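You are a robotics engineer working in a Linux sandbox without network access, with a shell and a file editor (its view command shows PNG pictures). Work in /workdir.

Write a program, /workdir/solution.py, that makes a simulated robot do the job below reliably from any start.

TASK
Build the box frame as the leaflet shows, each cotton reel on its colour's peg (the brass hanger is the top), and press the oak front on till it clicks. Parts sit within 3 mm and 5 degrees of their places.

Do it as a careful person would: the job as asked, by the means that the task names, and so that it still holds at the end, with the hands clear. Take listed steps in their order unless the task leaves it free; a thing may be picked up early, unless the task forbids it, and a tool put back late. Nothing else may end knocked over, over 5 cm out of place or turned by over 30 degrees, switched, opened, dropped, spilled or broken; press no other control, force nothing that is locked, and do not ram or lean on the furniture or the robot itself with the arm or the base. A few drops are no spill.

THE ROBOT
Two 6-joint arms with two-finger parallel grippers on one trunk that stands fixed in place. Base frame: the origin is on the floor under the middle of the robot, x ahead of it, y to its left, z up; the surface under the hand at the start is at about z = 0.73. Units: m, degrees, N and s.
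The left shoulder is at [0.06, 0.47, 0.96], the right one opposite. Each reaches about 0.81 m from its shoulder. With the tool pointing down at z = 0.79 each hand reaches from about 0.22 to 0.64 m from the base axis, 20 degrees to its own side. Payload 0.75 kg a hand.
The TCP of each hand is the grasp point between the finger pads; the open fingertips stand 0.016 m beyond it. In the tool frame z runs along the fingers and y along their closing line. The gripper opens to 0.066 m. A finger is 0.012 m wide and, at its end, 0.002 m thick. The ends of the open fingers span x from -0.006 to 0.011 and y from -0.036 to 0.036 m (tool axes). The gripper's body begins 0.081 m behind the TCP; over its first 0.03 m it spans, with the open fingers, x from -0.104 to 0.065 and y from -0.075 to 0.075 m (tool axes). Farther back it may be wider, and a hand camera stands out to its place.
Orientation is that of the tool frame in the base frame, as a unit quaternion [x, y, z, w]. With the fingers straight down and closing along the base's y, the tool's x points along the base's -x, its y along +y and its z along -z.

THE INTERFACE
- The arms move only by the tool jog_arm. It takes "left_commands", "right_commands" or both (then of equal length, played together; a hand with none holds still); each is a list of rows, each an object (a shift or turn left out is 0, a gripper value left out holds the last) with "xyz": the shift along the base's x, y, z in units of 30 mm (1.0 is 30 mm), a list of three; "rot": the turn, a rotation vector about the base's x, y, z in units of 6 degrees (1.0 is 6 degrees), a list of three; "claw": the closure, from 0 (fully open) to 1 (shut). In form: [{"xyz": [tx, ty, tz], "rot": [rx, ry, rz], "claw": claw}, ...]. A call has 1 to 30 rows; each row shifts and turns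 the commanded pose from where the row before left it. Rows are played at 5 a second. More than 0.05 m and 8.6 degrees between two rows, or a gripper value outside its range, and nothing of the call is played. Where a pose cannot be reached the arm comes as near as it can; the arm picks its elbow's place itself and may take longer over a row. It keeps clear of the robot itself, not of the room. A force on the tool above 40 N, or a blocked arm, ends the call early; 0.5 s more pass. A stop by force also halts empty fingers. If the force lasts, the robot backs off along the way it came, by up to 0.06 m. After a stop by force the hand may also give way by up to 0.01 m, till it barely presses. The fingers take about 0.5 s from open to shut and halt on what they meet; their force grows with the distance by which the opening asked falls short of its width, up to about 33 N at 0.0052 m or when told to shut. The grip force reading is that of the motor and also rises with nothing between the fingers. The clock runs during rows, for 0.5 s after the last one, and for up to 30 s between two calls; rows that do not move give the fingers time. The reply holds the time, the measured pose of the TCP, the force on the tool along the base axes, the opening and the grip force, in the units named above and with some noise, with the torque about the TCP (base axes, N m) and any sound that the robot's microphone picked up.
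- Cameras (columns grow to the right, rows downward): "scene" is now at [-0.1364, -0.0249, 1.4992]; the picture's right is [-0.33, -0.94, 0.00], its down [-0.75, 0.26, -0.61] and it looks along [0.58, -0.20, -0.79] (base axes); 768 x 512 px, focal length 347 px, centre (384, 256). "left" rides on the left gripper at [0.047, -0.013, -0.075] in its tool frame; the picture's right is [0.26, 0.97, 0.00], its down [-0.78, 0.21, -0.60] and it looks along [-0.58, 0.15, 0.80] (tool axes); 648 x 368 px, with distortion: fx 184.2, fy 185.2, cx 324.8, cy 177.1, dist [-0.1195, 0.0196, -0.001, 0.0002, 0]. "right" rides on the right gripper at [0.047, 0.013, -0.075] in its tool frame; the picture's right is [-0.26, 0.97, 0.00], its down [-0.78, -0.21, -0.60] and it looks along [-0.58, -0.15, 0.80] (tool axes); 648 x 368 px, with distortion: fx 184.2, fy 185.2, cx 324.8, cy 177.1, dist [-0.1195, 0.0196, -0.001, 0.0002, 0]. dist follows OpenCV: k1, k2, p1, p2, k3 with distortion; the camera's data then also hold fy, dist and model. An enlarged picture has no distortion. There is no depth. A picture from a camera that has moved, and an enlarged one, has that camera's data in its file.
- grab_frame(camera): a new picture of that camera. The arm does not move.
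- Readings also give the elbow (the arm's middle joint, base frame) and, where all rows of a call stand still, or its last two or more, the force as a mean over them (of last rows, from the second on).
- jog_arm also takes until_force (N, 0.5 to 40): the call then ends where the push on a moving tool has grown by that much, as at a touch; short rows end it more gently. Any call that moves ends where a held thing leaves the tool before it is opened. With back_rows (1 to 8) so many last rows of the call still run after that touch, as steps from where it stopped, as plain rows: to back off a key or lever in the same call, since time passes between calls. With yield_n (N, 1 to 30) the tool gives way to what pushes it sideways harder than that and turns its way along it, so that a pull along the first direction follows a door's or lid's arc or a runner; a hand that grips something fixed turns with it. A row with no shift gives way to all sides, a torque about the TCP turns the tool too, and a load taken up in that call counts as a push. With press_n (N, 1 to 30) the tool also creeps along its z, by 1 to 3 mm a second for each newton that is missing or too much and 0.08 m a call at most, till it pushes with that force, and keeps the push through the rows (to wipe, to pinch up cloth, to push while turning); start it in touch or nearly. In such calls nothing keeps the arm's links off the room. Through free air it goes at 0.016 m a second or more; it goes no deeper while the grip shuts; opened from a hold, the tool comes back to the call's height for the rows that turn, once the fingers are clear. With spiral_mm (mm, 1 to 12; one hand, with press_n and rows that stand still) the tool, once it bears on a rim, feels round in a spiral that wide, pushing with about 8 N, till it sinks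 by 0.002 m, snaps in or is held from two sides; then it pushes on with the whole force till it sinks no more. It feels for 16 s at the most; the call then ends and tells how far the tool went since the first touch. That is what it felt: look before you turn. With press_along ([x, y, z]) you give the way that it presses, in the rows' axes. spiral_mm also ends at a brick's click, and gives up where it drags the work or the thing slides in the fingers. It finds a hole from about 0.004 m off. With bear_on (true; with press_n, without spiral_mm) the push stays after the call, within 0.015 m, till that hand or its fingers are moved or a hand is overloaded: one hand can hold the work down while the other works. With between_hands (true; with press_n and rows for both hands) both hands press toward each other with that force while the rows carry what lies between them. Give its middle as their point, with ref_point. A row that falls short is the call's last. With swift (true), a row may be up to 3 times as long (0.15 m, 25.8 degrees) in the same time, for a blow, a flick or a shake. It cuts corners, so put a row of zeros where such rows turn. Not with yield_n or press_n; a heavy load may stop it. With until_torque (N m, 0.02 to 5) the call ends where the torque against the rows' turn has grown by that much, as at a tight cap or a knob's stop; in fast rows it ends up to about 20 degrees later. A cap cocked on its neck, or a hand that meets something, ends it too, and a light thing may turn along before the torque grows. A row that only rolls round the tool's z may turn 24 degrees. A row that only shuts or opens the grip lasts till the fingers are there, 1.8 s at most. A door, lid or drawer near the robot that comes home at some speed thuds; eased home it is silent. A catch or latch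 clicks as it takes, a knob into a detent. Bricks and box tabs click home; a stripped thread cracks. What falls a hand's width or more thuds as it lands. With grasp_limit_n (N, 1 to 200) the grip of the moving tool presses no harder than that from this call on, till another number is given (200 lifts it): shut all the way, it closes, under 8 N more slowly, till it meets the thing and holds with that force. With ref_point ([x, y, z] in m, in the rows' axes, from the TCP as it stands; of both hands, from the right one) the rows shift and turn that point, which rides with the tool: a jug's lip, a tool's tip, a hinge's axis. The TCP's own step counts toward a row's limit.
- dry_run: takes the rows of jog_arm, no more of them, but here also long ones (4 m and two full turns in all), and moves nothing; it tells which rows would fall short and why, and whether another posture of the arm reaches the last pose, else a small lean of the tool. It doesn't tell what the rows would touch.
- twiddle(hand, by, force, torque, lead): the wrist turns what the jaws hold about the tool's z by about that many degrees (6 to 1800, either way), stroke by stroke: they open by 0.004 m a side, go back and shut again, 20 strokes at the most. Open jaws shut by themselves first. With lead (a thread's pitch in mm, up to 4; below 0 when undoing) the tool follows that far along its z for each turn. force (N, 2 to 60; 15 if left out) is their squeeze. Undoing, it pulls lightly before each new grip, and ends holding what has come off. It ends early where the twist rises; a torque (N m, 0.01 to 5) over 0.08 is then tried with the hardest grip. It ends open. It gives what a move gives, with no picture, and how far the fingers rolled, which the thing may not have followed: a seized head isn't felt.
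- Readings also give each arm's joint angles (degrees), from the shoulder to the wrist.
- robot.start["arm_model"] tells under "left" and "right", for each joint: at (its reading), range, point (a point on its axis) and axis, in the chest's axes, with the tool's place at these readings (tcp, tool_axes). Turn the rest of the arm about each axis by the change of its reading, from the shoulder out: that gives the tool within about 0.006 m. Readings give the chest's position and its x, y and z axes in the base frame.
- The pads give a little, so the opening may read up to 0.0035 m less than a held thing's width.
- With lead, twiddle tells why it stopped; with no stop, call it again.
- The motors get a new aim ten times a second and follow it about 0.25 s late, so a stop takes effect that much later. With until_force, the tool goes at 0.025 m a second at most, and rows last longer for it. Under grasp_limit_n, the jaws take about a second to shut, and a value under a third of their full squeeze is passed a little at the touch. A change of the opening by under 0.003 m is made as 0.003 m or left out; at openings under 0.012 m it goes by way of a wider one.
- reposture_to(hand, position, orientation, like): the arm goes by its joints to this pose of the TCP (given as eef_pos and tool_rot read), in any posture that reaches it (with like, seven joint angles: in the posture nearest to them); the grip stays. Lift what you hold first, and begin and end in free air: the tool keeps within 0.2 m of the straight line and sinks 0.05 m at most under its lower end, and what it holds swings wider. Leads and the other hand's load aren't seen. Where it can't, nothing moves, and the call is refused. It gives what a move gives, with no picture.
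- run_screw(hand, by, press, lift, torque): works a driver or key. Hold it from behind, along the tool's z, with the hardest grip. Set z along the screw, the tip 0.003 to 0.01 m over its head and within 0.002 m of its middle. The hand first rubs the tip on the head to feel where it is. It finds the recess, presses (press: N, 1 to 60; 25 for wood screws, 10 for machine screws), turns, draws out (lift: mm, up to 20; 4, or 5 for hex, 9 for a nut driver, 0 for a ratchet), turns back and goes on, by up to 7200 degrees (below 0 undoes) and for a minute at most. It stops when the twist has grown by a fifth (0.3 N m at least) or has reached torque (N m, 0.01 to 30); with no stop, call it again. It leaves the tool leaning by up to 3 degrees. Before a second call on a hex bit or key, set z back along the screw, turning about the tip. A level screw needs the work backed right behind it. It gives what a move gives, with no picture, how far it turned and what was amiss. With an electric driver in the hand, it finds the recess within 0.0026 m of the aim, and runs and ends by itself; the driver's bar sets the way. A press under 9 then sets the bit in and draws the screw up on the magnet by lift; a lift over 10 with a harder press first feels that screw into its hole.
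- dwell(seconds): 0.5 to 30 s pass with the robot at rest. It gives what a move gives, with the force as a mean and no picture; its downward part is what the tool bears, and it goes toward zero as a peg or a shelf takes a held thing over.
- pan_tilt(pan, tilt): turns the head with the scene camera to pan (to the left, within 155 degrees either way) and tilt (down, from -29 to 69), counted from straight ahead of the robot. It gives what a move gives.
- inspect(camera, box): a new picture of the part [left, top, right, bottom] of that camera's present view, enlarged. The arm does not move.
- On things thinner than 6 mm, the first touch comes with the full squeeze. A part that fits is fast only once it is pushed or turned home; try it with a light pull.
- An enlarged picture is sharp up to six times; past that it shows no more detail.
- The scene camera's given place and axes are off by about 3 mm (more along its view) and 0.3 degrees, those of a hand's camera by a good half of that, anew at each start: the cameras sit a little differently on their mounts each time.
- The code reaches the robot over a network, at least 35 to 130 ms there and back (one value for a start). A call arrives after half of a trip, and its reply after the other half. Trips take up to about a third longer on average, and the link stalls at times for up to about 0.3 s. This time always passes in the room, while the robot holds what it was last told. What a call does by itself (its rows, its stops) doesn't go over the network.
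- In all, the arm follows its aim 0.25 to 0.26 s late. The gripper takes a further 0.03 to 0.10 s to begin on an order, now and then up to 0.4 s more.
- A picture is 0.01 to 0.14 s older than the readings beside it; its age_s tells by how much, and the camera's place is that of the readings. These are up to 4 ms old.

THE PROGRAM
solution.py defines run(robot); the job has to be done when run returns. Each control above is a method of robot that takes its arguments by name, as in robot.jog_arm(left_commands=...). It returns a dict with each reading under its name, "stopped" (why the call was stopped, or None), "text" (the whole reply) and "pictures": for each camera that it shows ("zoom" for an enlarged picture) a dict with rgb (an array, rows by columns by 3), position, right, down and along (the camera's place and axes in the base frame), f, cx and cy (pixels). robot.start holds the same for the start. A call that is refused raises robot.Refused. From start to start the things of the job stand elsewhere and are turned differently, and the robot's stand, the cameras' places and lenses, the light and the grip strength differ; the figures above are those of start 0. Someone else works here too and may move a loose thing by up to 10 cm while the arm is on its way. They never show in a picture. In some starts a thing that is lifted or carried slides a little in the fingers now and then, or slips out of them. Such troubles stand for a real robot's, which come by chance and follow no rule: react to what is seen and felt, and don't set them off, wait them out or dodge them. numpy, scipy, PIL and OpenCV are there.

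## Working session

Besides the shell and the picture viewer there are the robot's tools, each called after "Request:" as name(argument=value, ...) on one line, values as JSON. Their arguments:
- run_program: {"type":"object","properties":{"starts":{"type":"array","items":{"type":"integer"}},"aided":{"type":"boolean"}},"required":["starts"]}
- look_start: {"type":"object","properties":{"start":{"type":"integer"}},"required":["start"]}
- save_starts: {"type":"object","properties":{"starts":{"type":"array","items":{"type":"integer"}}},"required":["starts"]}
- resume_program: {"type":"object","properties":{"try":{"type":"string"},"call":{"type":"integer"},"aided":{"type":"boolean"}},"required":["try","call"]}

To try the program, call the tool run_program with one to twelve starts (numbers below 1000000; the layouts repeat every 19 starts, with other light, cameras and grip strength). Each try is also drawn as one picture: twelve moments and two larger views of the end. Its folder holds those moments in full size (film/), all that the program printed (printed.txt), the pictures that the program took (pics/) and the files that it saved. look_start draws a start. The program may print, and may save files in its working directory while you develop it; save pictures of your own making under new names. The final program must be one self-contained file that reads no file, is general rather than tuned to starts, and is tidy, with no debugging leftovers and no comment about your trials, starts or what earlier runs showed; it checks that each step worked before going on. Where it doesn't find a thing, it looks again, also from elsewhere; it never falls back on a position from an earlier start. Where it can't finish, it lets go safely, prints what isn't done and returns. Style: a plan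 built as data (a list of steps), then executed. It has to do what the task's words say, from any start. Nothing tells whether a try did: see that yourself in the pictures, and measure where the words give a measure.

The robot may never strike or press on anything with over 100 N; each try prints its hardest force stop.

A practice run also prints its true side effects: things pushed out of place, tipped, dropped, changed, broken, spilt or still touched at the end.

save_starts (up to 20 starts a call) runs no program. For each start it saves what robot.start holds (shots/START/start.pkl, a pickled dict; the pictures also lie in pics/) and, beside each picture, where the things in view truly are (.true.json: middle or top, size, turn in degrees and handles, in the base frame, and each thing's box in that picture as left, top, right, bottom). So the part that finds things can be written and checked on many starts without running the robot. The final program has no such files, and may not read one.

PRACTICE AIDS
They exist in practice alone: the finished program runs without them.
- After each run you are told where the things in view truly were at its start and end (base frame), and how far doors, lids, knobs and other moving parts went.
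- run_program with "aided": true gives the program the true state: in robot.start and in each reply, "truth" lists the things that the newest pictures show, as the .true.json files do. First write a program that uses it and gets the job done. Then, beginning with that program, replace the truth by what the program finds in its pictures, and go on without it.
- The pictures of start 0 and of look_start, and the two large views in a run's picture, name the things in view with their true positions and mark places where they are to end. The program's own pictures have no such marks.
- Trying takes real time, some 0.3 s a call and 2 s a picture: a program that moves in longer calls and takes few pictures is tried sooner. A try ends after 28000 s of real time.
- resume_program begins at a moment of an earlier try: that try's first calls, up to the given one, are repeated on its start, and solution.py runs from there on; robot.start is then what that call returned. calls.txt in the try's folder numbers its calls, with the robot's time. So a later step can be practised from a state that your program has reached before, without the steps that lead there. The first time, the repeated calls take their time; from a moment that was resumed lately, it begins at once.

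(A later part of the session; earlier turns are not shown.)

Request:
run_program(starts=[147,148,149,150,151,152,153,154,155,156,157,158])

```text
start 147: the program ran to its end; ended at 1449 s after 814 calls; force stops 0; side effects: none; picture: runs/045_start147/film.png
truly, at the start (base frame, m): box frame back middle [0.45, -0.078, 0.749], turned 96.0 degrees; long lining strip middle [0.376, 0.141, 0.757], turned -21.0 degrees; long lining strip middle [0.389, 0.174, 0.757], turned -21.0 degrees; short lining strip middle [0.402, 0.208, 0.757], turned -21.0 degrees; short lining strip middle [0.416, 0.242, 0.757], turned -21.0 degrees; long divider middle [0.429, 0.275, 0.752], turned -21.0 degrees; long divider middle [0.442, 0.309, 0.752], turned -21.0 degrees; short divider middle [0.455, 0.342, 0.752], turned -21.0 degrees; short divider middle [0.468, 0.376, 0.752], turned -21.0 degrees; red cotton reel middle [0.333, -0.531, 0.744], turned -74.0 degrees; orange cotton reel middle [0.32, -0.371, 0.744], turned -84.0 degrees; yellow cotton reel middle [0.261, -0.284, 0.744], turned -94.0 degrees; green cotton reel middle [0.246, -0.472, 0.744], turned 79.0 degrees; blue cotton reel middle [0.281, -0.203, 0.744], turned -77.0 degrees; purple cotton reel middle [0.313, -0.265, 0.744], turned -83.0 degrees; pink cotton reel middle [0.237, -0.337, 0.744], turned -85.0 degrees
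truly, at the end (base frame, m): box frame back middle [0.408, -0.164, 0.749], turned 96.0 degrees; long lining strip middle [0.338, -0.172, 0.761], turned -84.0 degrees; long lining strip middle [0.506, -0.153, 0.761], turned 96.0 degrees; short lining strip middle [0.432, -0.261, 0.761], turned -174.0 degrees; short lining strip middle [0.411, -0.064, 0.761], turned 6.0 degrees; long divider middle [0.394, -0.166, 0.766], turned 96.0 degrees; long divider middle [0.449, -0.16, 0.766], turned 96.0 degrees; short divider middle [0.425, -0.195, 0.766], turned 6.0 degrees; short divider middle [0.418, -0.13, 0.766], turned -174.0 degrees; red cotton reel middle [0.375, -0.233, 0.764], turned -121.0 degrees; orange cotton reel middle [0.368, -0.168, 0.764], turned -18.0 degrees; yellow cotton reel middle [0.361, -0.104, 0.764], turned 152.0 degrees; green cotton reel middle [0.429, -0.228, 0.764], turned -148.0 degrees; blue cotton reel middle [0.421, -0.162, 0.764], turned 104.0 degrees; purple cotton reel middle [0.415, -0.097, 0.764], turned 0.0 degrees; pink cotton reel middle [0.484, -0.221, 0.764], turned 73.0 degrees
The box frame is built, and its front has clicked home.

start 148: the program ran to its end; ended at 3351 s after 934 calls; force stops 0; side effects: none; picture: runs/045_start148/film.png
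truly, at the start (base frame, m): box frame back middle [0.445, -0.079, 0.749], turned -94.0 degrees; long lining strip middle [0.327, 0.118, 0.757], turned -6.0 degrees; long lining strip middle [0.331, 0.154, 0.757], turned -6.0 degrees; short lining strip middle [0.334, 0.189, 0.757], turned -6.0 degrees; short lining strip middle [0.338, 0.225, 0.757], turned -6.0 degrees; long divider middle [0.341, 0.261, 0.752], turned -6.0 degrees; long divider middle [0.345, 0.297, 0.752], turned -6.0 degrees; short divider middle [0.348, 0.333, 0.752], turned -6.0 degrees; short divider middle [0.352, 0.369, 0.752], turned -6.0 degrees; red cotton reel middle [0.256, -0.462, 0.744], turned -82.0 degrees; orange cotton reel middle [0.311, -0.377, 0.744], turned -90.0 degrees; yellow cotton reel middle [0.241, -0.287, 0.744], turned -96.0 degrees; green cotton reel middle [0.301, -0.42, 0.744], turned -84.0 degrees; blue cotton reel middle [0.242, -0.172, 0.744], turned -83.0 degrees; purple cotton reel middle [0.294, -0.253, 0.744], turned -78.0 degrees; pink cotton reel middle [0.262, -0.367, 0.744], turned -96.0 degrees
truly, at the end (base frame, m): box frame back middle [0.445, -0.079, 0.749], turned -94.0 degrees; long lining strip middle [0.515, -0.084, 0.761], turned 86.0 degrees; long lining strip middle [0.347, -0.071, 0.761], turned 86.0 degrees; short lining strip middle [0.439, 0.023, 0.761], turned 176.0 degrees; short lining strip middle [0.424, -0.177, 0.761], turned 176.0 degrees; long divider middle [0.459, -0.081, 0.766], turned 86.0 degrees; long divider middle [0.404, -0.077, 0.766], turned 86.0 degrees; short divider middle [0.252, -0.152, 0.746], turned 90.0 degrees; short divider middle [0.437, -0.069, 0.84], turned 176.0 degrees; red cotton reel middle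 [0.491, -0.018, 0.764], turned 109.0 degrees; orange cotton reel middle [0.485, -0.082, 0.764], turned -34.0 degrees; yellow cotton reel middle [0.481, -0.146, 0.764], turned -40.0 degrees; green cotton reel middle [0.435, -0.013, 0.764], turned -171.0 degrees; blue cotton reel middle [0.431, -0.078, 0.764], turned 108.0 degrees; purple cotton reel middle [0.425, -0.142, 0.764], turned -87.0 degrees; pink cotton reel middle [0.381, -0.009, 0.764], turned 80.0 degrees
Stopped: the left lining is not where it was. Not done: fit the left short divider, fit the right short divider, line up the oak front, draw on the oak front, press the oak front, check the oak front.

start 149: the program ran to its end; ended at 1372 s after 817 calls; force stops 0; side effects: none; picture: runs/045_start149/film.png
truly, at the start (base frame, m): box frame back middle [0.423, -0.081, 0.749], turned -81.0 degrees; long lining strip middle [0.446, 0.12, 0.757], turned -19.0 degrees; long lining strip middle [0.458, 0.154, 0.757], turned -19.0 degrees; short lining strip middle [0.47, 0.188, 0.757], turned -19.0 degrees; short lining strip middle [0.482, 0.222, 0.757], turned -19.0 degrees; long divider middle [0.493, 0.256, 0.752], turned -19.0 degrees; long divider middle [0.505, 0.29, 0.752], turned -19.0 degrees; short divider middle [0.517, 0.324, 0.752], turned -19.0 degrees; short divider middle [0.529, 0.358, 0.752], turned -19.0 degrees; red cotton reel middle [0.245, -0.49, 0.744], turned 115.0 degrees; orange cotton reel middle [0.333, -0.393, 0.744], turned -81.0 degrees; yellow cotton reel middle [0.249, -0.31, 0.744], turned 37.0 degrees; green cotton reel middle [0.299, -0.45, 0.744], turned 160.0 degrees; blue cotton reel middle [0.249, -0.18, 0.744], turned -75.0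 degrees; purple cotton reel middle [0.34, -0.274, 0.744], turned -83.0 degrees; pink cotton reel middle [0.25, -0.36, 0.744], turned -78.0 degrees
truly, at the end (base frame, m): box frame back middle [0.434, -0.164, 0.749], turned -81.0 degrees; long lining strip middle [0.503, -0.154, 0.761], turned -81.0 degrees; long lining strip middle [0.336, -0.18, 0.761], turned -81.0 degrees; short lining strip middle [0.404, -0.068, 0.761], turned -171.0 degrees; short lining strip middle [0.435, -0.264, 0.761], turned -171.0 degrees; long divider middle [0.446, -0.163, 0.766], turned 99.0 degrees; long divider middle [0.392, -0.171, 0.766], turned 99.0 degrees; short divider middle [0.414, -0.135, 0.766], turned -171.0 degrees; short divider middle [0.424, -0.199, 0.766], turned 9.0 degrees; red cotton reel middle [0.463, -0.094, 0.764], turned 19.0 degrees; orange cotton reel middle [0.473, -0.157, 0.764], turned 109.0 degrees; yellow cotton reel middle [0.484, -0.222, 0.764], turned 107.0 degrees; green cotton reel middle [0.409, -0.102, 0.764], turned -12.0 degrees; blue cotton reel middle [0.419, -0.167, 0.764], turned -55.0 degrees; purple cotton reel middle [0.43, -0.23, 0.764], turned -74.0 degrees; pink cotton reel middle [0.355, -0.111, 0.764], turned 4.0 degrees
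The box frame is built, and its front has clicked home.

start 150: the program ran to its end; ended at 1519 s after 857 calls; force stops 0; side effects: none; picture: runs/045_start150/film.png
truly, at the start (base frame, m): box frame back middle [0.475, -0.182, 0.749], turned -97.0 degrees; long lining strip middle [0.486, -0.002, 0.757], turned -3.0 degrees; long lining strip middle [0.488, 0.034, 0.757], turned -3.0 degrees; short lining strip middle [0.49, 0.07, 0.757], turned -3.0 degrees; short lining strip middle [0.492, 0.106, 0.757], turned -3.0 degrees; long divider middle [0.494, 0.142, 0.752], turned -3.0 degrees; long divider middle [0.496, 0.178, 0.752], turned -3.0 degrees; short divider middle [0.498, 0.214, 0.752], turned -3.0 degrees; short divider middle [0.5, 0.249, 0.752], turned -3.0 degrees; red cotton reel middle [0.312, -0.561, 0.744], turned 37.0 degrees; orange cotton reel middle [0.366, -0.479, 0.744], turned -131.0 degrees; yellow cotton reel middle [0.306, -0.374, 0.744], turned -81.0 degrees; green cotton reel middle [0.363, -0.548, 0.744], turned -90.0 degrees; blue cotton reel middle [0.288, -0.209, 0.744], turned 160.0 degrees; purple cotton reel middle [0.307, -0.313, 0.744], turned -105.0 degrees; pink cotton reel middle [0.282, -0.431, 0.744], turned -102.0 degrees
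truly, at the end (base frame, m): box frame back middle [0.441, -0.167, 0.749], turned -97.0 degrees; long lining strip middle [0.51, -0.176, 0.761], turned 83.0 degrees; long lining strip middle [0.343, -0.155, 0.761], turned -97.0 degrees; short lining strip middle [0.439, -0.067, 0.761], turned 173.0 degrees; short lining strip middle [0.415, -0.264, 0.761], turned -7.0 degrees; long divider middle [0.454, -0.168, 0.766], turned 83.0 degrees; long divider middle [0.4, -0.162, 0.766], turned 83.0 degrees; short divider middle [0.431, -0.133, 0.766], turned 173.0 degrees; short divider middle [0.423, -0.197, 0.766], turned 173.0 degrees; red cotton reel middle [0.489, -0.108, 0.764], turned -135.0 degrees; orange cotton reel middle [0.481, -0.172, 0.764], turned -137.0 degrees; yellow cotton reel middle [0.473, -0.237, 0.764], turned -75.0 degrees; green cotton reel middle [0.435, -0.101, 0.764], turned -7.0 degrees; blue cotton reel middle [0.427, -0.165, 0.764], turned 148.0 degrees; purple cotton reel middle [0.419, -0.23, 0.764], turned -112.0 degrees; pink cotton reel middle [0.381, -0.095, 0.764], turned -75.0 degrees
The box frame is built, and its front has clicked home.

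start 151: the program ran to its end; ended at 1279 s after 758 calls; force stops 0; side effects: none; picture: runs/045_start151/film.png
truly, at the start (base frame, m): box frame back middle [0.372, -0.072, 0.749], turned -179.0 degrees; long lining strip middle [0.469, 0.139, 0.757], turned 6.0 degrees; long lining strip middle [0.465, 0.175, 0.757], turned 6.0 degrees; short lining strip middle [0.461, 0.211, 0.757], turned 6.0 degrees; short lining strip middle [0.458, 0.247, 0.757], turned 6.0 degrees; long divider middle [0.454, 0.282, 0.752], turned 6.0 degrees; long divider middle [0.451, 0.318, 0.752], turned 6.0 degrees; short divider middle [0.447, 0.354, 0.752], turned 6.0 degrees; short divider middle [0.444, 0.39, 0.752], turned 6.0 degrees; red cotton reel middle [0.4, -0.554, 0.744], turned 64.0 degrees; orange cotton reel middle [0.31, -0.381, 0.744], turned -107.0 degrees; yellow cotton reel middle [0.256, -0.288, 0.744], turned -83.0 degrees; green cotton reel middle [0.34, -0.495, 0.744], turned -65.0 degrees; blue cotton reel middle [0.251, -0.242, 0.744], turned -97.0 degrees; purple cotton reel middle [0.318, -0.249, 0.744], turned -64.0 degrees; pink cotton reel middle [0.25, -0.345, 0.744], turned 177.0 degrees
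truly, at the end (base frame, m): box frame back middle [0.423, -0.178, 0.749], turned -179.0 degrees; long lining strip middle [0.425, -0.248, 0.761], turned 1.0 degrees; long lining strip middle [0.422, -0.08, 0.761], turned -179.0 degrees; short lining strip middle [0.522, -0.162, 0.761], turned 91.0 degrees; short lining strip middle [0.324, -0.167, 0.761], turned -89.0 degrees; long divider middle [0.424, -0.192, 0.766], turned -179.0 degrees; long divider middle [0.423, -0.137, 0.766], turned -179.0 degrees; short divider middle [0.456, -0.164, 0.766], turned 91.0 degrees; short divider middle [0.391, -0.165, 0.766], turned 91.0 degrees; red cotton reel middle [0.489, -0.217, 0.764], turned 22.0 degrees; orange cotton reel middle [0.424, -0.218, 0.764], turned -67.0 degrees; yellow cotton reel middle [0.359, -0.22, 0.764], turned -50.0 degrees; green cotton reel middle [0.488, -0.162, 0.764], turned -155.0 degrees; blue cotton reel middle [0.423, -0.163, 0.764], turned -67.0 degrees; purple cotton reel middle [0.358, -0.165, 0.764], turned -6.0 degrees; pink cotton reel middle [0.487, -0.107, 0.764], turned -14.0 degrees
The box frame is built, and its front has clicked home.

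start 152: the program ran to its end; ended at 1303 s after 786 calls; force stops 0; side effects: none; picture: runs/045_start152/film.png
truly, at the start (base frame, m): box frame back middle [0.356, -0.127, 0.749], turned -94.0 degrees; long lining strip middle [0.426, 0.07, 0.757], turned -3.0 degrees; long lining strip middle [0.429, 0.106, 0.757], turned -3.0 degrees; short lining strip middle [0.431, 0.142, 0.757], turned -3.0 degrees; short lining strip middle [0.433, 0.178, 0.757], turned -3.0 degrees; long divider middle [0.435, 0.214, 0.752], turned -3.0 degrees; long divider middle [0.437, 0.25, 0.752], turned -3.0 degrees; short divider middle [0.439, 0.285, 0.752], turned -3.0 degrees; short divider middle [0.442, 0.321, 0.752], turned -3.0 degrees; red cotton reel middle [0.352, -0.586, 0.744], turned -100.0 degrees; orange cotton reel middle [0.302, -0.423, 0.744], turned -105.0 degrees; yellow cotton reel middle [0.254, -0.362, 0.744], turned -87.0 degrees; green cotton reel middle [0.307, -0.526, 0.744], turned -154.0 degrees; blue cotton reel middle [0.25, -0.314, 0.744], turned -90.0 degrees; purple cotton reel middle [0.307, -0.288, 0.744], turned -14.0 degrees; pink cotton reel middle [0.229, -0.415, 0.744], turned -89.0 degrees
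truly, at the end (base frame, m): box frame back middle [0.435, -0.161, 0.749], turned -93.0 degrees; long lining strip middle [0.505, -0.164, 0.761], turned -93.0 degrees; long lining strip middle [0.337, -0.155, 0.761], turned -93.0 degrees; short lining strip middle [0.427, -0.061, 0.761], turned -3.0 degrees; short lining strip middle [0.416, -0.259, 0.761], turned 177.0 degrees; long divider middle [0.449, -0.162, 0.766], turned 87.0 degrees; long divider middle [0.394, -0.159, 0.766], turned 87.0 degrees; short divider middle [0.423, -0.127, 0.766], turned -3.0 degrees; short divider middle [0.42, -0.192, 0.766], turned 177.0 degrees; red cotton reel middle [0.479, -0.098, 0.764], turned -147.0 degrees; orange cotton reel middle [0.475, -0.163, 0.764], turned -72.0 degrees; yellow cotton reel middle [0.472, -0.228, 0.764], turned -46.0 degrees; green cotton reel middle [0.424, -0.095, 0.764], turned -159.0 degrees; blue cotton reel middle [0.42, -0.16, 0.764], turned -55.0 degrees; purple cotton reel middle [0.417, -0.225, 0.764], turned 21.0 degrees; pink cotton reel middle [0.369, -0.092, 0.764], turned -33.0 degrees
The box frame is built, and its front has clicked home.

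start 153: the program ran to its end; ended at 1367 s after 828 calls; force stops 0; side effects: none; picture: runs/045_start153/film.png
truly, at the start (base frame, m): box frame back middle [0.447, -0.05, 0.749], turned -89.0 degrees; long lining strip middle [0.582, 0.135, 0.757], turned -12.0 degrees; long lining strip middle [0.59, 0.17, 0.757], turned -12.0 degrees; short lining strip middle [0.597, 0.205, 0.757], turned -12.0 degrees; short lining strip middle [0.605, 0.24, 0.757], turned -12.0 degrees; long divider middle [0.612, 0.275, 0.752], turned -12.0 degrees; long divider middle [0.62, 0.31, 0.752], turned -12.0 degrees; short divider middle [0.628, 0.346, 0.752], turned -12.0 degrees; short divider middle [0.635, 0.381, 0.752], turned -12.0 degrees; red cotton reel middle [0.394, -0.506, 0.744], turned -55.0 degrees; orange cotton reel middle [0.404, -0.385, 0.744], turned -86.0 degrees; yellow cotton reel middle [0.489, -0.228, 0.744], turned -99.0 degrees; green cotton reel middle [0.413, -0.446, 0.744], turned -94.0 degrees; blue cotton reel middle [0.37, -0.215, 0.744], turned -85.0 degrees; purple cotton reel middle [0.409, -0.262, 0.744], turned 156.0 degrees; pink cotton reel middle [0.358, -0.261, 0.744], turned -102.0 degrees
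truly, at the end (base frame, m): box frame back middle [0.438, -0.164, 0.749], turned -89.0 degrees; long lining strip middle [0.508, -0.163, 0.761], turned -89.0 degrees; long lining strip middle [0.339, -0.166, 0.761], turned -89.0 degrees; short lining strip middle [0.421, -0.065, 0.761], turned 1.0 degrees; short lining strip middle [0.424, -0.264, 0.761], turned -179.0 degrees; long divider middle [0.45, -0.164, 0.766], turned -89.0 degrees; long divider middle [0.395, -0.165, 0.766], turned -89.0 degrees; short divider middle [0.422, -0.132, 0.766], turned 1.0 degrees; short divider middle [0.423, -0.197, 0.766], turned -179.0 degrees; red cotton reel middle [0.478, -0.098, 0.764], turned 68.0 degrees; orange cotton reel middle [0.478, -0.163, 0.764], turned 171.0 degrees; yellow cotton reel middle [0.479, -0.228, 0.764], turned 83.0 degrees; green cotton reel middle [0.423, -0.099, 0.764], turned -49.0 degrees; blue cotton reel middle [0.423, -0.165, 0.764], turned -146.0 degrees; purple cotton reel middle [0.425, -0.229, 0.764], turned 113.0 degrees; pink cotton reel middle [0.368, -0.1, 0.764], turned 63.0 degrees
The box frame is built, and its front has clicked home.

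start 154: the program ran to its end; ended at 743 s after 421 calls; force stops 0; side effects: none; picture: runs/045_start154/film.png
truly, at the start (base frame, m): box frame back middle [0.46, -0.077, 0.749], turned 92.0 degrees; long lining strip middle [0.497, 0.111, 0.757], turned -5.0 degrees; long lining strip middle [0.499, 0.147, 0.757], turned -5.0 degrees; short lining strip middle [0.502, 0.183, 0.757], turned -5.0 degrees; short lining strip middle [0.505, 0.219, 0.757], turned -5.0 degrees; long divider middle [0.508, 0.255, 0.752], turned -5.0 degrees; long divider middle [0.511, 0.291, 0.752], turned -5.0 degrees; short divider middle [0.514, 0.327, 0.752], turned -5.0 degrees; short divider middle [0.516, 0.363, 0.752], turned -5.0 degrees; red cotton reel middle [0.417, -0.517, 0.744], turned -123.0 degrees; orange cotton reel middle [0.409, -0.364, 0.744], turned -101.0 degrees; yellow cotton reel middle [0.349, -0.304, 0.744], turned -94.0 degrees; green cotton reel middle [0.357, -0.471, 0.744], turned -117.0 degrees; blue cotton reel middle [0.347, -0.256, 0.744], turned -108.0 degrees; purple cotton reel middle [0.41, -0.26, 0.744], turned -88.0 degrees; pink cotton reel middle [0.419, -0.418, 0.744], turned -82.0 degrees
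truly, at the end (base frame, m): box frame back middle [0.436, -0.086, 0.749], turned 91.0 degrees; long lining strip middle [0.497, 0.111, 0.757], turned -5.0 degrees; long lining strip middle [0.499, 0.147, 0.757], turned -5.0 degrees; short lining strip middle [0.502, 0.183, 0.757], turned -5.0 degrees; short lining strip middle [0.505, 0.219, 0.757], turned -5.0 degrees; long divider middle [0.508, 0.255, 0.752], turned -5.0 degrees; long divider middle [0.511, 0.291, 0.752], turned -5.0 degrees; short divider middle [0.514, 0.327, 0.752], turned -5.0 degrees; short divider middle [0.516, 0.363, 0.752], turned -5.0 degrees; red cotton reel middle [0.396, -0.151, 0.764], turned -31.0 degrees; orange cotton reel middle [0.395, -0.086, 0.764], turned -95.0 degrees; yellow cotton reel middle [0.395, -0.021, 0.764], turned 39.0 degrees; green cotton reel middle [0.451, -0.15, 0.764], turned -49.0 degrees; blue cotton reel middle [0.441, -0.108, 0.762], turned 147.0 degrees; purple cotton reel middle [0.45, -0.021, 0.764], turned -22.0 degrees; pink cotton reel middle [0.506, -0.149, 0.764], turned -51.0 degrees
Stopped: the fingers cannot get at the back. Not done: pull in the back, fit the top lining, fit the bottom lining, fit the left lining, fit the right lining, fit the upper long divider, fit the lower long divider, fit the left short divider, fit the right short divider, line up the oak front, draw on the oak front, press the oak front, check the oak front.

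start 155: the program ran to its end; ended at 1639 s after 828 calls; force stops 1, the hardest at 41 N; side effects: none; picture: runs/045_start155/film.png
truly, at the start (base frame, m): box frame back middle [0.524, -0.053, 0.749], turned -90.0 degrees; long lining strip middle [0.497, 0.144, 0.757], turned 20.0 degrees; long lining strip middle [0.485, 0.178, 0.757], turned 20.0 degrees; short lining strip middle [0.473, 0.212, 0.757], turned 20.0 degrees; short lining strip middle [0.461, 0.245, 0.757], turned 20.0 degrees; long divider middle [0.448, 0.279, 0.752], turned 20.0 degrees; long divider middle [0.436, 0.313, 0.752], turned 20.0 degrees; short divider middle [0.424, 0.347, 0.752], turned 20.0 degrees; short divider middle [0.412, 0.381, 0.752], turned 20.0 degrees; red cotton reel middle [0.337, -0.506, 0.744], turned -113.0 degrees; orange cotton reel middle [0.408, -0.385, 0.744], turned -90.0 degrees; yellow cotton reel middle [0.331, -0.307, 0.744], turned -78.0 degrees; green cotton reel middle [0.401, -0.435, 0.744], turned -81.0 degrees; blue cotton reel middle [0.358, -0.161, 0.744], turned -144.0 degrees; purple cotton reel middle [0.401, -0.281, 0.744], turned -66.0 degrees; pink cotton reel middle [0.364, -0.368, 0.744], turned -89.0 degrees
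truly, at the end (base frame, m): box frame back middle [0.425, -0.049, 0.749], turned -90.0 degrees; long lining strip middle [0.495, -0.049, 0.761], turned -90.0 degrees; long lining strip middle [0.326, -0.048, 0.761], turned 90.0 degrees; short lining strip middle [0.411, 0.05, 0.761], turned 180.0 degrees; short lining strip middle [0.411, -0.148, 0.761], turned 180.0 degrees; long divider middle [0.438, -0.048, 0.766], turned 90.0 degrees; long divider middle [0.383, -0.048, 0.766], turned -90.0 degrees; short divider middle [0.406, -0.476, 0.732], turned 77.0 degrees; short divider middle [0.411, -0.016, 0.766], turned 180.0 degrees; red cotton reel middle [0.466, 0.016, 0.764], turned 36.0 degrees; orange cotton reel middle [0.465, -0.049, 0.764], turned 1.0 degrees; yellow cotton reel middle [0.465, -0.114, 0.764], turned 159.0 degrees; green cotton reel middle [0.41, 0.016, 0.764], turned -139.0 degrees; blue cotton reel middle [0.41, -0.049, 0.764], turned -19.0 degrees; purple cotton reel middle [0.41, -0.114, 0.764], turned 100.0 degrees; pink cotton reel middle [0.355, 0.016, 0.764], turned -177.0 degrees
Stopped: the fingers cannot get at the right short divider. Not done: fit the right short divider, line up the oak front, draw on the oak front, press the oak front, check the oak front.

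start 156: the program ran to its end; ended at 1310 s after 791 calls; force stops 0; side effects: none; picture: runs/045_start156/film.png
truly, at the start (base frame, m): box frame back middle [0.464, -0.082, 0.749], turned -88.0 degrees; long lining strip middle [0.49, 0.14, 0.757], turned -20.0 degrees; long lining strip middle [0.502, 0.174, 0.757], turned -20.0 degrees; short lining strip middle [0.515, 0.208, 0.757], turned -20.0 degrees; short lining strip middle [0.527, 0.241, 0.757], turned -20.0 degrees; long divider middle [0.539, 0.275, 0.752], turned -20.0 degrees; long divider middle [0.552, 0.309, 0.752], turned -20.0 degrees; short divider middle [0.564, 0.343, 0.752], turned -20.0 degrees; short divider middle [0.577, 0.377, 0.752], turned -20.0 degrees; red cotton reel middle [0.429, -0.488, 0.744], turned -85.0 degrees; orange cotton reel middle [0.434, -0.378, 0.744], turned -94.0 degrees; yellow cotton reel middle [0.364, -0.288, 0.744], turned -86.0 degrees; green cotton reel middle [0.407, -0.423, 0.744], turned -74.0 degrees; blue cotton reel middle [0.349, -0.242, 0.744], turned -90.0 degrees; purple cotton reel middle [0.424, -0.245, 0.744], turned -102.0 degrees; pink cotton reel middle [0.35, -0.368, 0.744], turned 154.0 degrees
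truly, at the end (base frame, m): box frame back middle [0.436, -0.168, 0.749], turned -88.0 degrees; long lining strip middle [0.506, -0.165, 0.761], turned -88.0 degrees; long lining strip middle [0.338, -0.172, 0.761], turned -88.0 degrees; short lining strip middle [0.417, -0.069, 0.761], turned -178.0 degrees; short lining strip middle [0.425, -0.268, 0.761], turned -178.0 degrees; long divider middle [0.449, -0.168, 0.766], turned -88.0 degrees; long divider middle [0.394, -0.17, 0.766], turned -88.0 degrees; short divider middle [0.42, -0.136, 0.766], turned 2.0 degrees; short divider middle [0.422, -0.201, 0.766], turned 2.0 degrees; red cotton reel middle [0.474, -0.101, 0.764], turned 83.0 degrees; orange cotton reel middle [0.477, -0.166, 0.764], turned -47.0 degrees; yellow cotton reel middle [0.479, -0.231, 0.764], turned 156.0 degrees; green cotton reel middle [0.42, -0.103, 0.764], turned 129.0 degrees; blue cotton reel middle [0.422, -0.169, 0.764], turned -5.0 degrees; purple cotton reel middle [0.424, -0.233, 0.764], turned 9.0 degrees; pink cotton reel middle [0.365, -0.105, 0.764], turned -24.0 degrees
The box frame is built, and its front has clicked home.

start 157: the program ran to its end; ended at 1455 s after 856 calls; force stops 0; side effects: none; picture: runs/045_start157/film.png
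truly, at the start (base frame, m): box frame back middle [0.435, -0.069, 0.749], turned -87.0 degrees; long lining strip middle [0.443, 0.125, 0.757], turned 15.0 degrees; long lining strip middle [0.434, 0.16, 0.757], turned 15.0 degrees; short lining strip middle [0.424, 0.195, 0.757], turned 15.0 degrees; short lining strip middle [0.415, 0.23, 0.757], turned 15.0 degrees; long divider middle [0.406, 0.265, 0.752], turned 15.0 degrees; long divider middle [0.397, 0.299, 0.752], turned 15.0 degrees; short divider middle [0.387, 0.334, 0.752], turned 15.0 degrees; short divider middle [0.378, 0.369, 0.752], turned 15.0 degrees; red cotton reel middle [0.304, -0.527, 0.744], turned -116.0 degrees; orange cotton reel middle [0.322, -0.39, 0.744], turned -97.0 degrees; yellow cotton reel middle [0.263, -0.313, 0.744], turned -82.0 degrees; green cotton reel middle [0.239, -0.472, 0.744], turned -102.0 degrees; blue cotton reel middle [0.249, -0.228, 0.744], turned -122.0 degrees; purple cotton reel middle [0.322, -0.272, 0.744], turned -89.0 degrees; pink cotton reel middle [0.255, -0.358, 0.744], turned 1.0 degrees
truly, at the end (base frame, m): box frame back middle [0.437, -0.169, 0.749], turned -86.0 degrees; long lining strip middle [0.507, -0.164, 0.761], turned -86.0 degrees; long lining strip middle [0.339, -0.175, 0.761], turned 94.0 degrees; short lining strip middle [0.416, -0.07, 0.761], turned -176.0 degrees; short lining strip middle [0.429, -0.268, 0.761], turned -176.0 degrees; long divider middle [0.45, -0.168, 0.766], turned 94.0 degrees; long divider middle [0.395, -0.172, 0.766], turned 94.0 degrees; short divider middle [0.421, -0.137, 0.766], turned -176.0 degrees; short divider middle [0.424, -0.202, 0.766], turned 4.0 degrees; red cotton reel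 middle [0.474, -0.101, 0.764], turned 41.0 degrees; orange cotton reel middle [0.478, -0.166, 0.764], turned 72.0 degrees; yellow cotton reel middle [0.482, -0.23, 0.764], turned 72.0 degrees; green cotton reel middle [0.419, -0.104, 0.764], turned 84.0 degrees; blue cotton reel middle [0.423, -0.17, 0.764], turned -131.0 degrees; purple cotton reel middle [0.427, -0.234, 0.764], turned -130.0 degrees; pink cotton reel middle [0.364, -0.108, 0.764], turned -107.0 degrees
The box frame is built, and its front has clicked home.

start 158: the program ran to its end; ended at 1331 s after 785 calls; force stops 0; side effects: none; picture: runs/045_start158/film.png
truly, at the start (base frame, m): box frame back middle [0.446, -0.063, 0.749], turned -86.0 degrees; long lining strip middle [0.431, 0.11, 0.757], turned 6.0 degrees; long lining strip middle [0.428, 0.146, 0.757], turned 6.0 degrees; short lining strip middle [0.424, 0.182, 0.757], turned 6.0 degrees; short lining strip middle [0.421, 0.218, 0.757], turned 6.0 degrees; long divider middle [0.417, 0.254, 0.752], turned 6.0 degrees; long divider middle [0.414, 0.289, 0.752], turned 6.0 degrees; short divider middle [0.41, 0.325, 0.752], turned 6.0 degrees; short divider middle [0.407, 0.361, 0.752], turned 6.0 degrees; red cotton reel middle [0.297, -0.5, 0.744], turned -101.0 degrees; orange cotton reel middle [0.349, -0.389, 0.744], turned -95.0 degrees; yellow cotton reel middle [0.303, -0.309, 0.744], turned -80.0 degrees; green cotton reel middle [0.349, -0.457, 0.744], turned -87.0 degrees; blue cotton reel middle [0.298, -0.26, 0.744], turned -108.0 degrees; purple cotton reel middle [0.361, -0.238, 0.744], turned -103.0 degrees; pink cotton reel middle [0.285, -0.365, 0.744], turned -101.0 degrees
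truly, at the end (base frame, m): box frame back middle [0.437, -0.162, 0.749], turned -86.0 degrees; long lining strip middle [0.507, -0.157, 0.761], turned -86.0 degrees; long lining strip middle [0.339, -0.17, 0.761], turned 94.0 degrees; short lining strip middle [0.414, -0.064, 0.761], turned -176.0 degrees; short lining strip middle [0.429, -0.262, 0.761], turned -176.0 degrees; long divider middle [0.449, -0.162, 0.766], turned 94.0 degrees; long divider middle [0.394, -0.166, 0.766], turned 94.0 degrees; short divider middle [0.42, -0.131, 0.766], turned -176.0 degrees; short divider middle [0.424, -0.196, 0.766], turned 4.0 degrees; red cotton reel middle [0.473, -0.093, 0.764], turned 133.0 degrees; orange cotton reel middle [0.478, -0.158, 0.764], turned 164.0 degrees; yellow cotton reel middle [0.482, -0.223, 0.764], turned 44.0 degrees; green cotton reel middle [0.418, -0.098, 0.764], turned 112.0 degrees; blue cotton reel middle [0.423, -0.162, 0.764], turned 27.0 degrees; purple cotton reel middle [0.427, -0.228, 0.764], turned -148.0 degrees; pink cotton reel middle [0.363, -0.102, 0.764], turned -52.0 degrees
The box frame is built, and its front has clicked home.
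```

View /workdir/runs/045_start154/film.png

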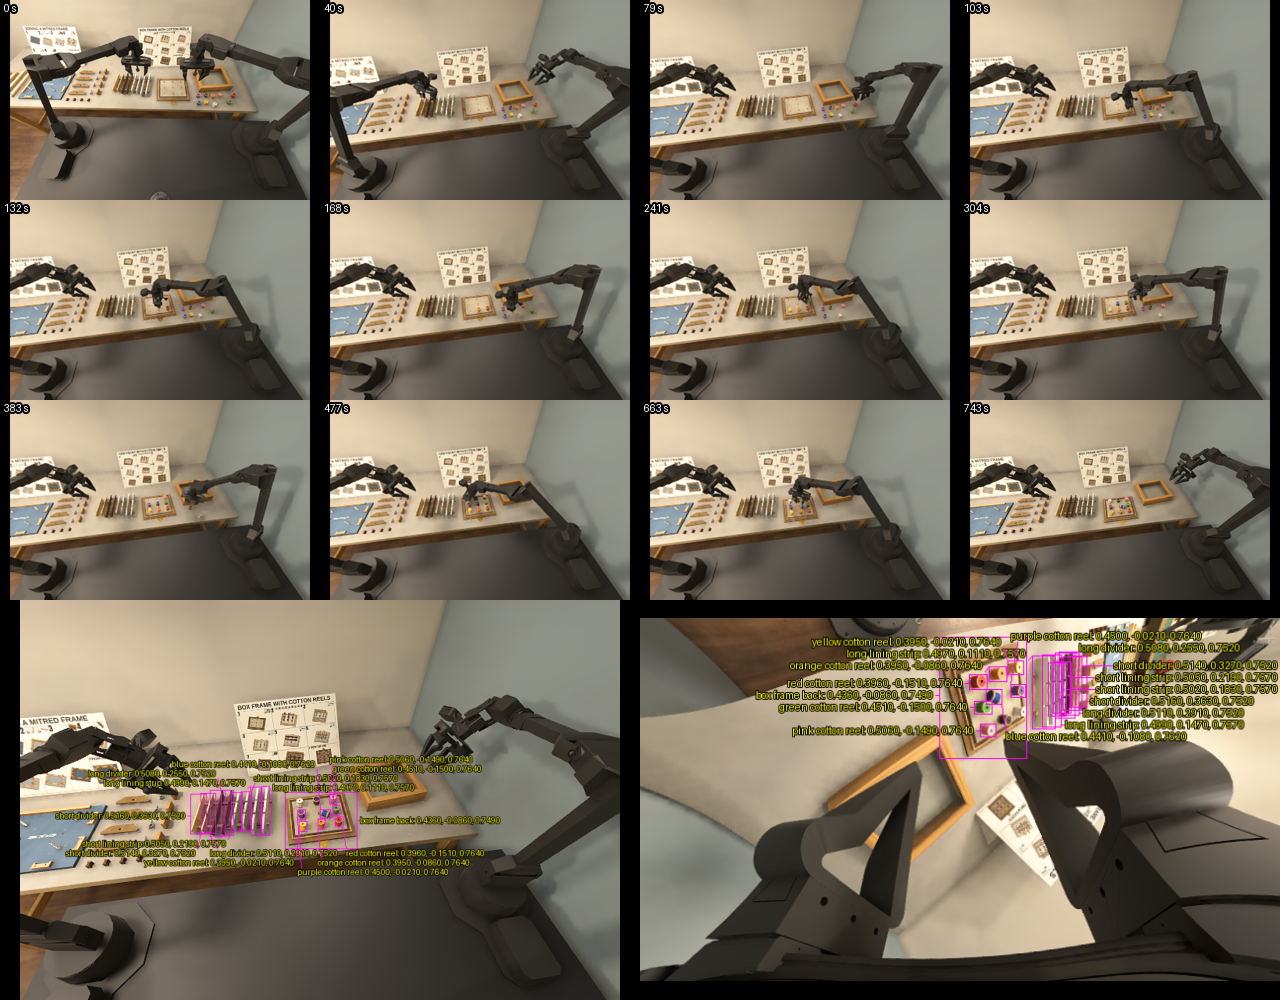

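```bash
cd /workdir; cat /tmp/hv.py; cat /tmp/mk.sh; cat dev/x_dev.py dev/x_main.py; ls runs/045_start154 runs/045_start154/pics | head -20; head -20 runs/045_start154/calls.txt | cut -c1-200
```

```text
import sys
exec(open('/workdir/dev/tools.py').read())
exec(open('/tmp/idx.py').read())
def crop_at(f,point,size=0.36,px=300):
    p=load(f); d=np.array(point)-p['position']; z=d@p['along']
    u=p['cx']+p['f']*(d@p['right'])/z; v=p['cy']+p['f']*(d@p['down'])/z; r=p['f']*size/2/z
    s=px/(2*r); M=np.array([[s,0,-(u-r)*s],[0,s,-(v-r)*s]])
    return cv2.warpAffine(p['rgb'],M,(px,px),flags=cv2.INTER_AREA)
#!/bin/bash
# usage: mk.sh RUN STATE [extra code]
cd /workdir; python dev/build.py x_dev.py x_main.py; echo "RESUME='/workdir/runs/$1/state/$2.pkl'; $3" >> solution.py


# ================= development only
import pickle,time,os,traceback
np.set_printoptions(precision=1,suppress=True,linewidth=220)
U=np.array([1e3]*3+[1/DEG]*3)
LOG=[]; DRAW=True; DBG=[]
def log(*a): LOG.append(f'[{len(REC.calls)}] '+' '.join(str(x) for x in a))
class Rec:
    def __init__(s,robot): s.r=robot; s.start=robot.start; s.Refused=robot.Refused; s.calls=[]; s.truth=robot.start.get('truth')
    def __getattr__(s,name):
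        def f(**kw):
            r=getattr(s.r,name)(**kw); s.calls.append((name,kw,{**r,'pictures':{k:{a:b for a,b in p.items() if a!='rgb'} for k,p in r['pictures'].items()}}))
            s.truth=r.get('truth') or s.truth
            for l in r['text'].split('\n'):
                if not l.startswith(('t:','left_','right_','chest','head','left j','right j','stops so')) and name=='jog_arm': log('  >',l[:200])
            return r
        return f
    def save(s):
        pickle.dump((s.start,s.calls),open('rec.pkl','wb')); open('log.txt','w').write('\n'.join(LOG)+'\n')
def overlay(view,fit):
    if not hasattr(view,'im'): view.im=np.clip(view.rgb,0,255).astype('u1')[...,::-1].copy()
    if hasattr(fit,'good') and len(fit.good)==len(fit.edges.at):
        for p,g in zip(np.rint(fit.edges.at).astype(int),fit.good): view.im[p[1],p[0]]=(0,255,0) if g else (255,0,255)
    os.makedirs('ov',exist_ok=True); cv2.imwrite(f'ov/{view.n:04d}.jpg',view.im,[1,92,cv2.IMWRITE_JPEG_SAMPLING_FACTOR,cv2.IMWRITE_JPEG_SAMPLING_FACTOR_444])
_match=Bench.match
def match(self,view,frame,body,others,least):
    T=frame.T; fit=_match(self,view,frame,body,others,least)
    log('   fit',view.camera.name,getattr(frame,'name','fingers'),f'{fit.match:.2f} n{fit.count:.0f}',step_between(T,fit.T)*U,'*' if fit.passes(least) else '')
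    if DRAW and frame not in view.__dict__.setdefault('drawn',[]): view.drawn.append(frame); overlay(view,fit)
    return fit
_observe=Bench.observe
def observe(self,thing,*views):
    L=thing.local; k=len(LOG); r=_observe(self,thing,*views); n=len(views); ls=LOG[k:]; del LOG[k:]
    short=lambda l:(lambda w:w[2][0]+[x for x in w if x[:2] in('0.','1.')][0][1:]+[x for x in w if x[0]=='n' and x[1:].isdigit()][0]+('' if w[-1]=='*' else '-'))(l.split())
    log('  obs',thing.name,r,'|'.join(' '.join(short(l) for l in ls[i:i+n]) for i in range(0,len(ls),n)),step_between(np.eye(4),inv(L)@thing.local)*U)
    return r
Bench.observe=observe
Bench.match=match
def dev(main):
    def run(robot):
        global REC
        REC=Rec(robot); t0=time.time()
        try: main(REC)
        except Exception as e:
            import traceback; print('EXC',type(e).__name__,str(e)[:160],' '.join(f'{x.name}:{x.lineno}' for x in traceback.extract_tb(e.__traceback__)[1:]))
        finally: REC.save(); print('calls',len(REC.calls),'real',round(time.time()-t0),'cpu',round(time.process_time()))
    return run
def gs(h): 
    G=h.grasp.tool; return f"{h.arm.side} c{h.cost:.1f} tip{apply(G,FINGERTIP)*1e3} lean{np.arcsin(G[2,0])/DEG:.0f} cam{np.arctan2(G[1,0],G[0,0])/DEG:.0f}"
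def wrap(cls,name,after=None,before=None):
    f=getattr(cls,name)
    def g(self,*a,**k):
        if before: before(self,*a,**k)
        r=f(self,*a,**k)
        if after: after(self,r,*a,**k)
        return r
    setattr(cls,name,g)
wrap(Planner,'transfer',lambda s,r,t,*a:log('PLAN',t.name,gs(r[0]),'|',None if r[1] is None else (r[1][:3,3]*1e3,round(yaw_of(r[1])/DEG)),'|',gs(r[2])))
wrap(View,'__init__',lambda s,*a:setattr(s,'n',getattr(REC.r,'k',0) if type(REC.r).__name__=='Loose' else len(REC.calls)))
wrap(Arm,'settle',lambda s,r,g,*a,**k:log('  settled',step_between(g,s.T)*U))
wrap(Arm,'grip',lambda s,r,o,**k:log('  grip',s.side,round(o*1e3,1),s.width))
wrap(Planner,'haul',lambda s,r,t,*a:log('HAUL',t.name,gs(r[0]),len(r[1]),step_between(r[1][0],r[1][-1])*U))
wrap(Handler,'tow',lambda s,r,t,h,path,*a:log('  TOW err',step_between(path[-1],t.T)*U,'slip',step_between(h.grasp.tool,inv(t.T)@h.arm.T)*U,'rel',step_between(np.eye(4),inv(s.bench.back.T)@t.T)*U,'back',s.bench.back.T[:2,3]*1e3))
wrap(Bench,'find',lambda s,r,t,*a:log('FIND',t.name,t.known,step_between(np.eye(4),t.T)*U))
def lie(T): return np.r_[T[:3,3]*1e3,Rotation.from_matrix(T[:3,:3]).as_euler('xyz',degrees=True)]
_ff=Bench.find_fallen
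def ff(s,t,*a):
    k=len(LOG); _ff(s,t,*a); del LOG[k:]; log('FALLEN',t.name,t.known,lie(t.T),[(x['centre'],x['yaw'],x['tilt']) for x in REC.truth or [] if norm(np.array(x['centre'])-t.T[:3,3])<.012])
Bench.find_fallen=ff
_misfit=misfit
def misfit(t,T):
    r=_misfit(t,T); who=traceback.extract_stack(limit=2)[0].name
    if who in('confirm','draw_on','hand_over'): log('  MISFIT',who,t.name,round(r*1e3,1),step_between(np.eye(4),inv(T)@t.T)*U)
    return r
wrap(Handler,'lower',lambda s,r,arm,g,*a:log('  LOWER',round(r*1e3,1),step_between(g,arm.T)*U,s.bench.reply[arm.side+'_force']))
def _names(G):
    d={'C:'+k:v for k,v in G.items() if isinstance(v,type) and v.__module__==G['Arm'].__module__}
    d.update({'K:'+k:v for k,v in G.items() if isinstance(v,(G['Kind'],G['Body']))}); d.update({'P:'+s.name:s.kind for s in G.get('FULL',G['PLAN']) if 'reel' in s.name}); d.update({'S:'+s.name:s for s in G.get('FULL',G['PLAN']) if s.kind}); return d
def dump_state(w,path,G=None):
    G=G or globals(); ids={id(v):k for k,v in _names(G).items()}; ids[id(w.bench.robot)]='robot'; ids[id(w.troubles)]='none'
    class P(pickle.Pickler):
        def persistent_id(s,o): return 'none' if isinstance(o,np.ndarray) and o.ndim==3 and o.shape[0]>300 else 'S:'+o.name if isinstance(o,G['Step']) else ids.get(id(o))
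    os.makedirs(os.path.dirname(path),exist_ok=True); P(open(path,'wb')).dump(w)
def load_state(robot,path):
    d=_names(globals()); d['robot']=robot; d['none']=None
    class Q(pickle.Unpickler):
        def persistent_load(s,k): return d[k]
    w=Q(open(path,'rb')).load()
    if not hasattr(w,'steps'): w.steps={w.bench.named(s.name):s for s in PLAN if s.kind}
    return w
RESUME=None
_run=run
def before_step(s,step):
    s.index=[i for i,x in enumerate(FULL) if x is step][0]; log('STEP',s.index,step.action.__name__,step.name); dump_state(s,f'state/{len(REC.calls)}.pkl')
def before_recover(s,t):
    tb=traceback.extract_tb(t.__traceback__); m=f'TROUBLE step {s.index} {type(t).__name__} {str(t)[:90]} '+' '.join(x.name for x in tb[1:]); log(m); print(len(REC.calls),m)
    s.pending=(t.thing if isinstance(t,Lost) else None,); dump_state(s,f'state/{len(REC.calls)}t.pkl'); s.pending=None
FULL=list(PLAN); wrap(Builder,'carry_out',before=before_step); wrap(Builder,'recover',before=before_recover)
def main(robot):
    if RESUME:
        w=load_state(robot,RESUME); w.troubles=(Trouble,robot.Refused); del PLAN[:w.index]
        if getattr(w,'pending',None):
            t=w.pending[0]; first=[(Crowded if 'CR' in globals() else Lost)(t) if t else Trouble('resumed')]; act=PLAN[0].action
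            def again(*a):
                if first: raise first.pop()
                act(*a)
            PLAN[0]=FULL[w.index]=PLAN[0]._replace(action=again)
        Builder.__new__=lambda *a:w; Builder.__init__=lambda *a:None
    _run(robot)
run=dev(main)
runs/045_start154:
calls.txt
film
film.png
pics
printed.txt
solution.py

runs/045_start154/pics:
000_left.json
000_left.png
000_right.json
000_right.png
000_scene.json
000_scene.png
005_scene.json
005_scene.png
006_zoom.json
006_zoom.png
007_zoom.json
1 3.0 s jog_arm
2 7.1 s jog_arm
3 8.3 s pan_tilt
4 8.4 s grab_frame
5 8.6 s inspect
6 8.8 s inspect
7 8.9 s inspect
8 9.1 s inspect
9 33.9 s inspect
10 34.0 s inspect
11 34.2 s inspect
12 38.5 s jog_arm
13 38.6 s inspect
14 39.8 s inspect
15 44.4 s jog_arm
16 44.5 s inspect
17 45.1 s inspect
18 50.9 s jog_arm
19 51.1 s inspect
20 51.6 s inspect
```

```bash
cd /workdir && sed -n 295,324p dev/k_worker.py; cat /tmp/idx.py; grep -n "^def " dev/tools.py; awk '{printf "%s:%s:%s ",$1,$2,substr($4,1,1)}' runs/045_start154/calls.txt | cut -c2600-5200
```

```text
    def tow(self, thing, hold, path, *landmarks):
        """Lead a seized thing, which still bears on what is under it, along a path and see where it has got to."""
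        arm, tip = hold.arm, shift(*FINGERTIP)
        meant = hold.grasp.tool @ tip
        grip = nudged(meant, step_between(meant, inv(thing.T) @ arm.T @ tip) * [1, 1, 0, 0, 0, 1]) @ inv(tip)
        try:
            arm.follow([arm.reach(T @ grip) for T in path], 0.008)
        finally:
            lag, T = min((((arm.T - T @ grip)[:3, 3], T) for T in [thing.T, *path]), key=lambda item: norm(item[0]))
            thing.local = shift(*lag[:2]) @ T
            thing.blur(self.bench.doubt(thing) * 0.6)
        for camera in (self.bench.head, self.bench.other(arm).camera):
            self.look(camera, *landmarks, thing)

    def shove(self, thing, goals, grasps, within=10 * MM):
        """Slide a thing over the table to one of the goals."""
        for _ in range(4):
            if min(misfit(thing, goal) for goal in goals) < within:
                return
            hold, path = self.planner.haul(thing, goals, grasps)
            self.rest(self.bench.other(hold.arm))
            self.seize(hold.arm, thing, hold.grasp)
            for first in range(1, len(path), 4):
                self.tow(thing, hold, path[first:first + 4])
            if misfit(thing, path[-1]) > 0.4 * within:
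                self.tow(thing, hold, path[-1:])
            self.let_go(hold.arm, thing)
            if not self.look(self.bench.head, thing)[0]:
                raise Lost(thing)
        raise Trouble(f"the {thing.name} does not slide where it should")
import json,glob,os
def index(run):
    run=glob.glob(f'/workdir/runs/{run}')[0]
    calls=[l.split() for l in open(run+'/calls.txt')]
    pc=[c for c in calls if c[3] in('inspect','grab_frame')]
    fs=sorted((f for f in glob.glob(run+'/pics/*.json') if '/000_' not in f[-16:]),key=lambda f:int(os.path.basename(f).split('_')[0]))
    assert len(fs)==len(pc),(len(fs),len(pc))
    out=[]
    for f,c in zip(fs,pc):
        d=json.load(open(f)); p=d['position']
        out.append((int(c[0]),float(c[1]),'H' if p[2]>1.4 else 'h',f[:-5]+'.png',p))
    return out,calls
6:def load(f):
9:def draw(view,items,sc=2,crop=None):
22:def sheet(ims,cols,out='/tmp/a.png'):
27:def label(im,t):
30:def rd(r,h): return pose(r[h+'_eef_pos'],Rotation.from_quat(r[h+'_tool_rot']).as_rotvec())
31:def untint(t): return np.clip(np.exp(t@np.linalg.inv(WEIGH_COLOUR*[2.2,3.4,3.4]))-25,0,255).astype('u1')
32:def render(view,scene,step=1):
48:def replay(d,stop=None,src=None):
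57:def track(run,side):
68:def surveys(): return sorted(glob.glob('/workdir/runs/020_*'))+['/workdir/runs/019_start5']
69:def survey_charts(d):
72:def pics_of(run):
74:def state(run,n):
77:def residuals(fit,body,least=6):
85:def is_grip(c): 
99:def rerun(d,first=0,stop=None,src='/workdir/solution.py'):
231:377.3:i 232:377.4:i 233:383.3:j 234:383.4:i 235:384.0:i 236:386.0:j 237:386.1:i 238:387.7:j 239:389.1:j 240:390.2:j 241:391.6:j 242:394.0:j 243:399.1:j 244:399.2:i 245:399.4:i 246:399.6:i 247:402.2:j 248:404.1:j 249:404.2:i 250:404.3:i 251:404.5:i 252:407.4:j 253:409.4:j 254:411.4:j 255:413.5:j 256:415.5:j 257:417.6:j 258:419.2:j 259:420.8:j 260:422.2:j 261:424.1:j 262:426.8:j 263:426.9:i 264:427.0:i 265:427.2:i 266:434.9:j 267:435.0:i 268:435.3:i 269:437.5:j 270:437.6:i 271:439.2:j 272:440.6:j 273:441.6:j 274:443.0:j 275:445.5:j 276:452.2:j 277:453.2:j 278:453.4:i 279:453.5:i 280:453.6:i 281:456.4:j 282:458.4:j 283:458.6:i 284:458.7:i 285:458.9:i 286:462.0:j 287:464.3:j 288:466.3:j 289:468.3:j 290:470.5:j 291:472.5:j 292:474.1:j 293:475.8:j 294:477.2:j 295:479.5:j 296:482.1:j 297:482.3:i 298:482.4:i 299:482.5:i 300:486.3:j 301:486.4:i 302:486.8:i 303:488.9:j 304:489.1:i 305:490.6:j 306:491.8:j 307:493.1:j 308:494.5:j 309:498.1:j 310:498.2:i 311:498.9:i 312:501.8:j 313:504.5:j 314:504.6:i 315:507.1:j 316:509.7:j 317:514.8:j 318:517.0:j 319:517.2:i 320:517.3:i 321:517.5:i 322:530.1:j 323:530.3:i 324:530.6:i 325:532.8:j 326:532.9:i 327:534.6:j 328:536.0:j 329:537.5:j 330:540.1:j 331:545.8:j 332:548.1:j 333:548.2:i 334:548.4:i 335:548.6:i 336:561.1:j 337:561.2:i 338:561.5:i 339:563.9:j 340:564.0:i 341:565.5:j 342:567.0:j 343:568.4:j 344:571.0:j 345:576.5:j 346:578.0:j 347:578.1:i 348:578.3:i 349:578.5:i 350:591.0:j 351:591.1:i 352:591.4:i 353:593.7:j 354:595.6:j 355:595.7:i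 356:598.0:j 357:600.1:j 358:601.5:j 359:602.9:j 360:604.4:j 361:607.0:j 362:612.5:j 363:614.8:j 364:614.9:i 365:615.1:i 366:615.3:i 367:628.0:j 368:628.1:i 369:628.4:i 370:630.5:j 371:630.7:i 372:633.0:j 373:634.4:j 374:635.8:j 375:637.3:j 376:639.9:j 377:645.4:j 378:647.5:j 379:647.6:i 380:647.8:i 381:648.0:i 382:660.5:j 383:660.6:i 384:660.9:i 385:663.2:j 386:663.4:i 387:665.1:j 388:666.6:j 389:668.1:j 390:670.7:j 391:676.4:j 392:678.7:j 393:678.8:i 394:679.0:i 395:679.1:i 396:691.7:j 397:691.8:i 398:692.1:i 399:694.5:j 400:694.7:i 401:697.0:j 402:698.5:j 403:699.9:j 404:701.3:j 405:703.9:j 406:709.6:j 407:711.9:j 408:712.0:i 409:712.2:i 410:712.4:i 411:724.9:j 412:725.1:i 413:725.4:i 414:727.7:j 415:727.9:i 416:730.0:j 417:731.5:j 418:732.9:j 419:734.7:j 420:737.4:j 421:742.8:j 
```

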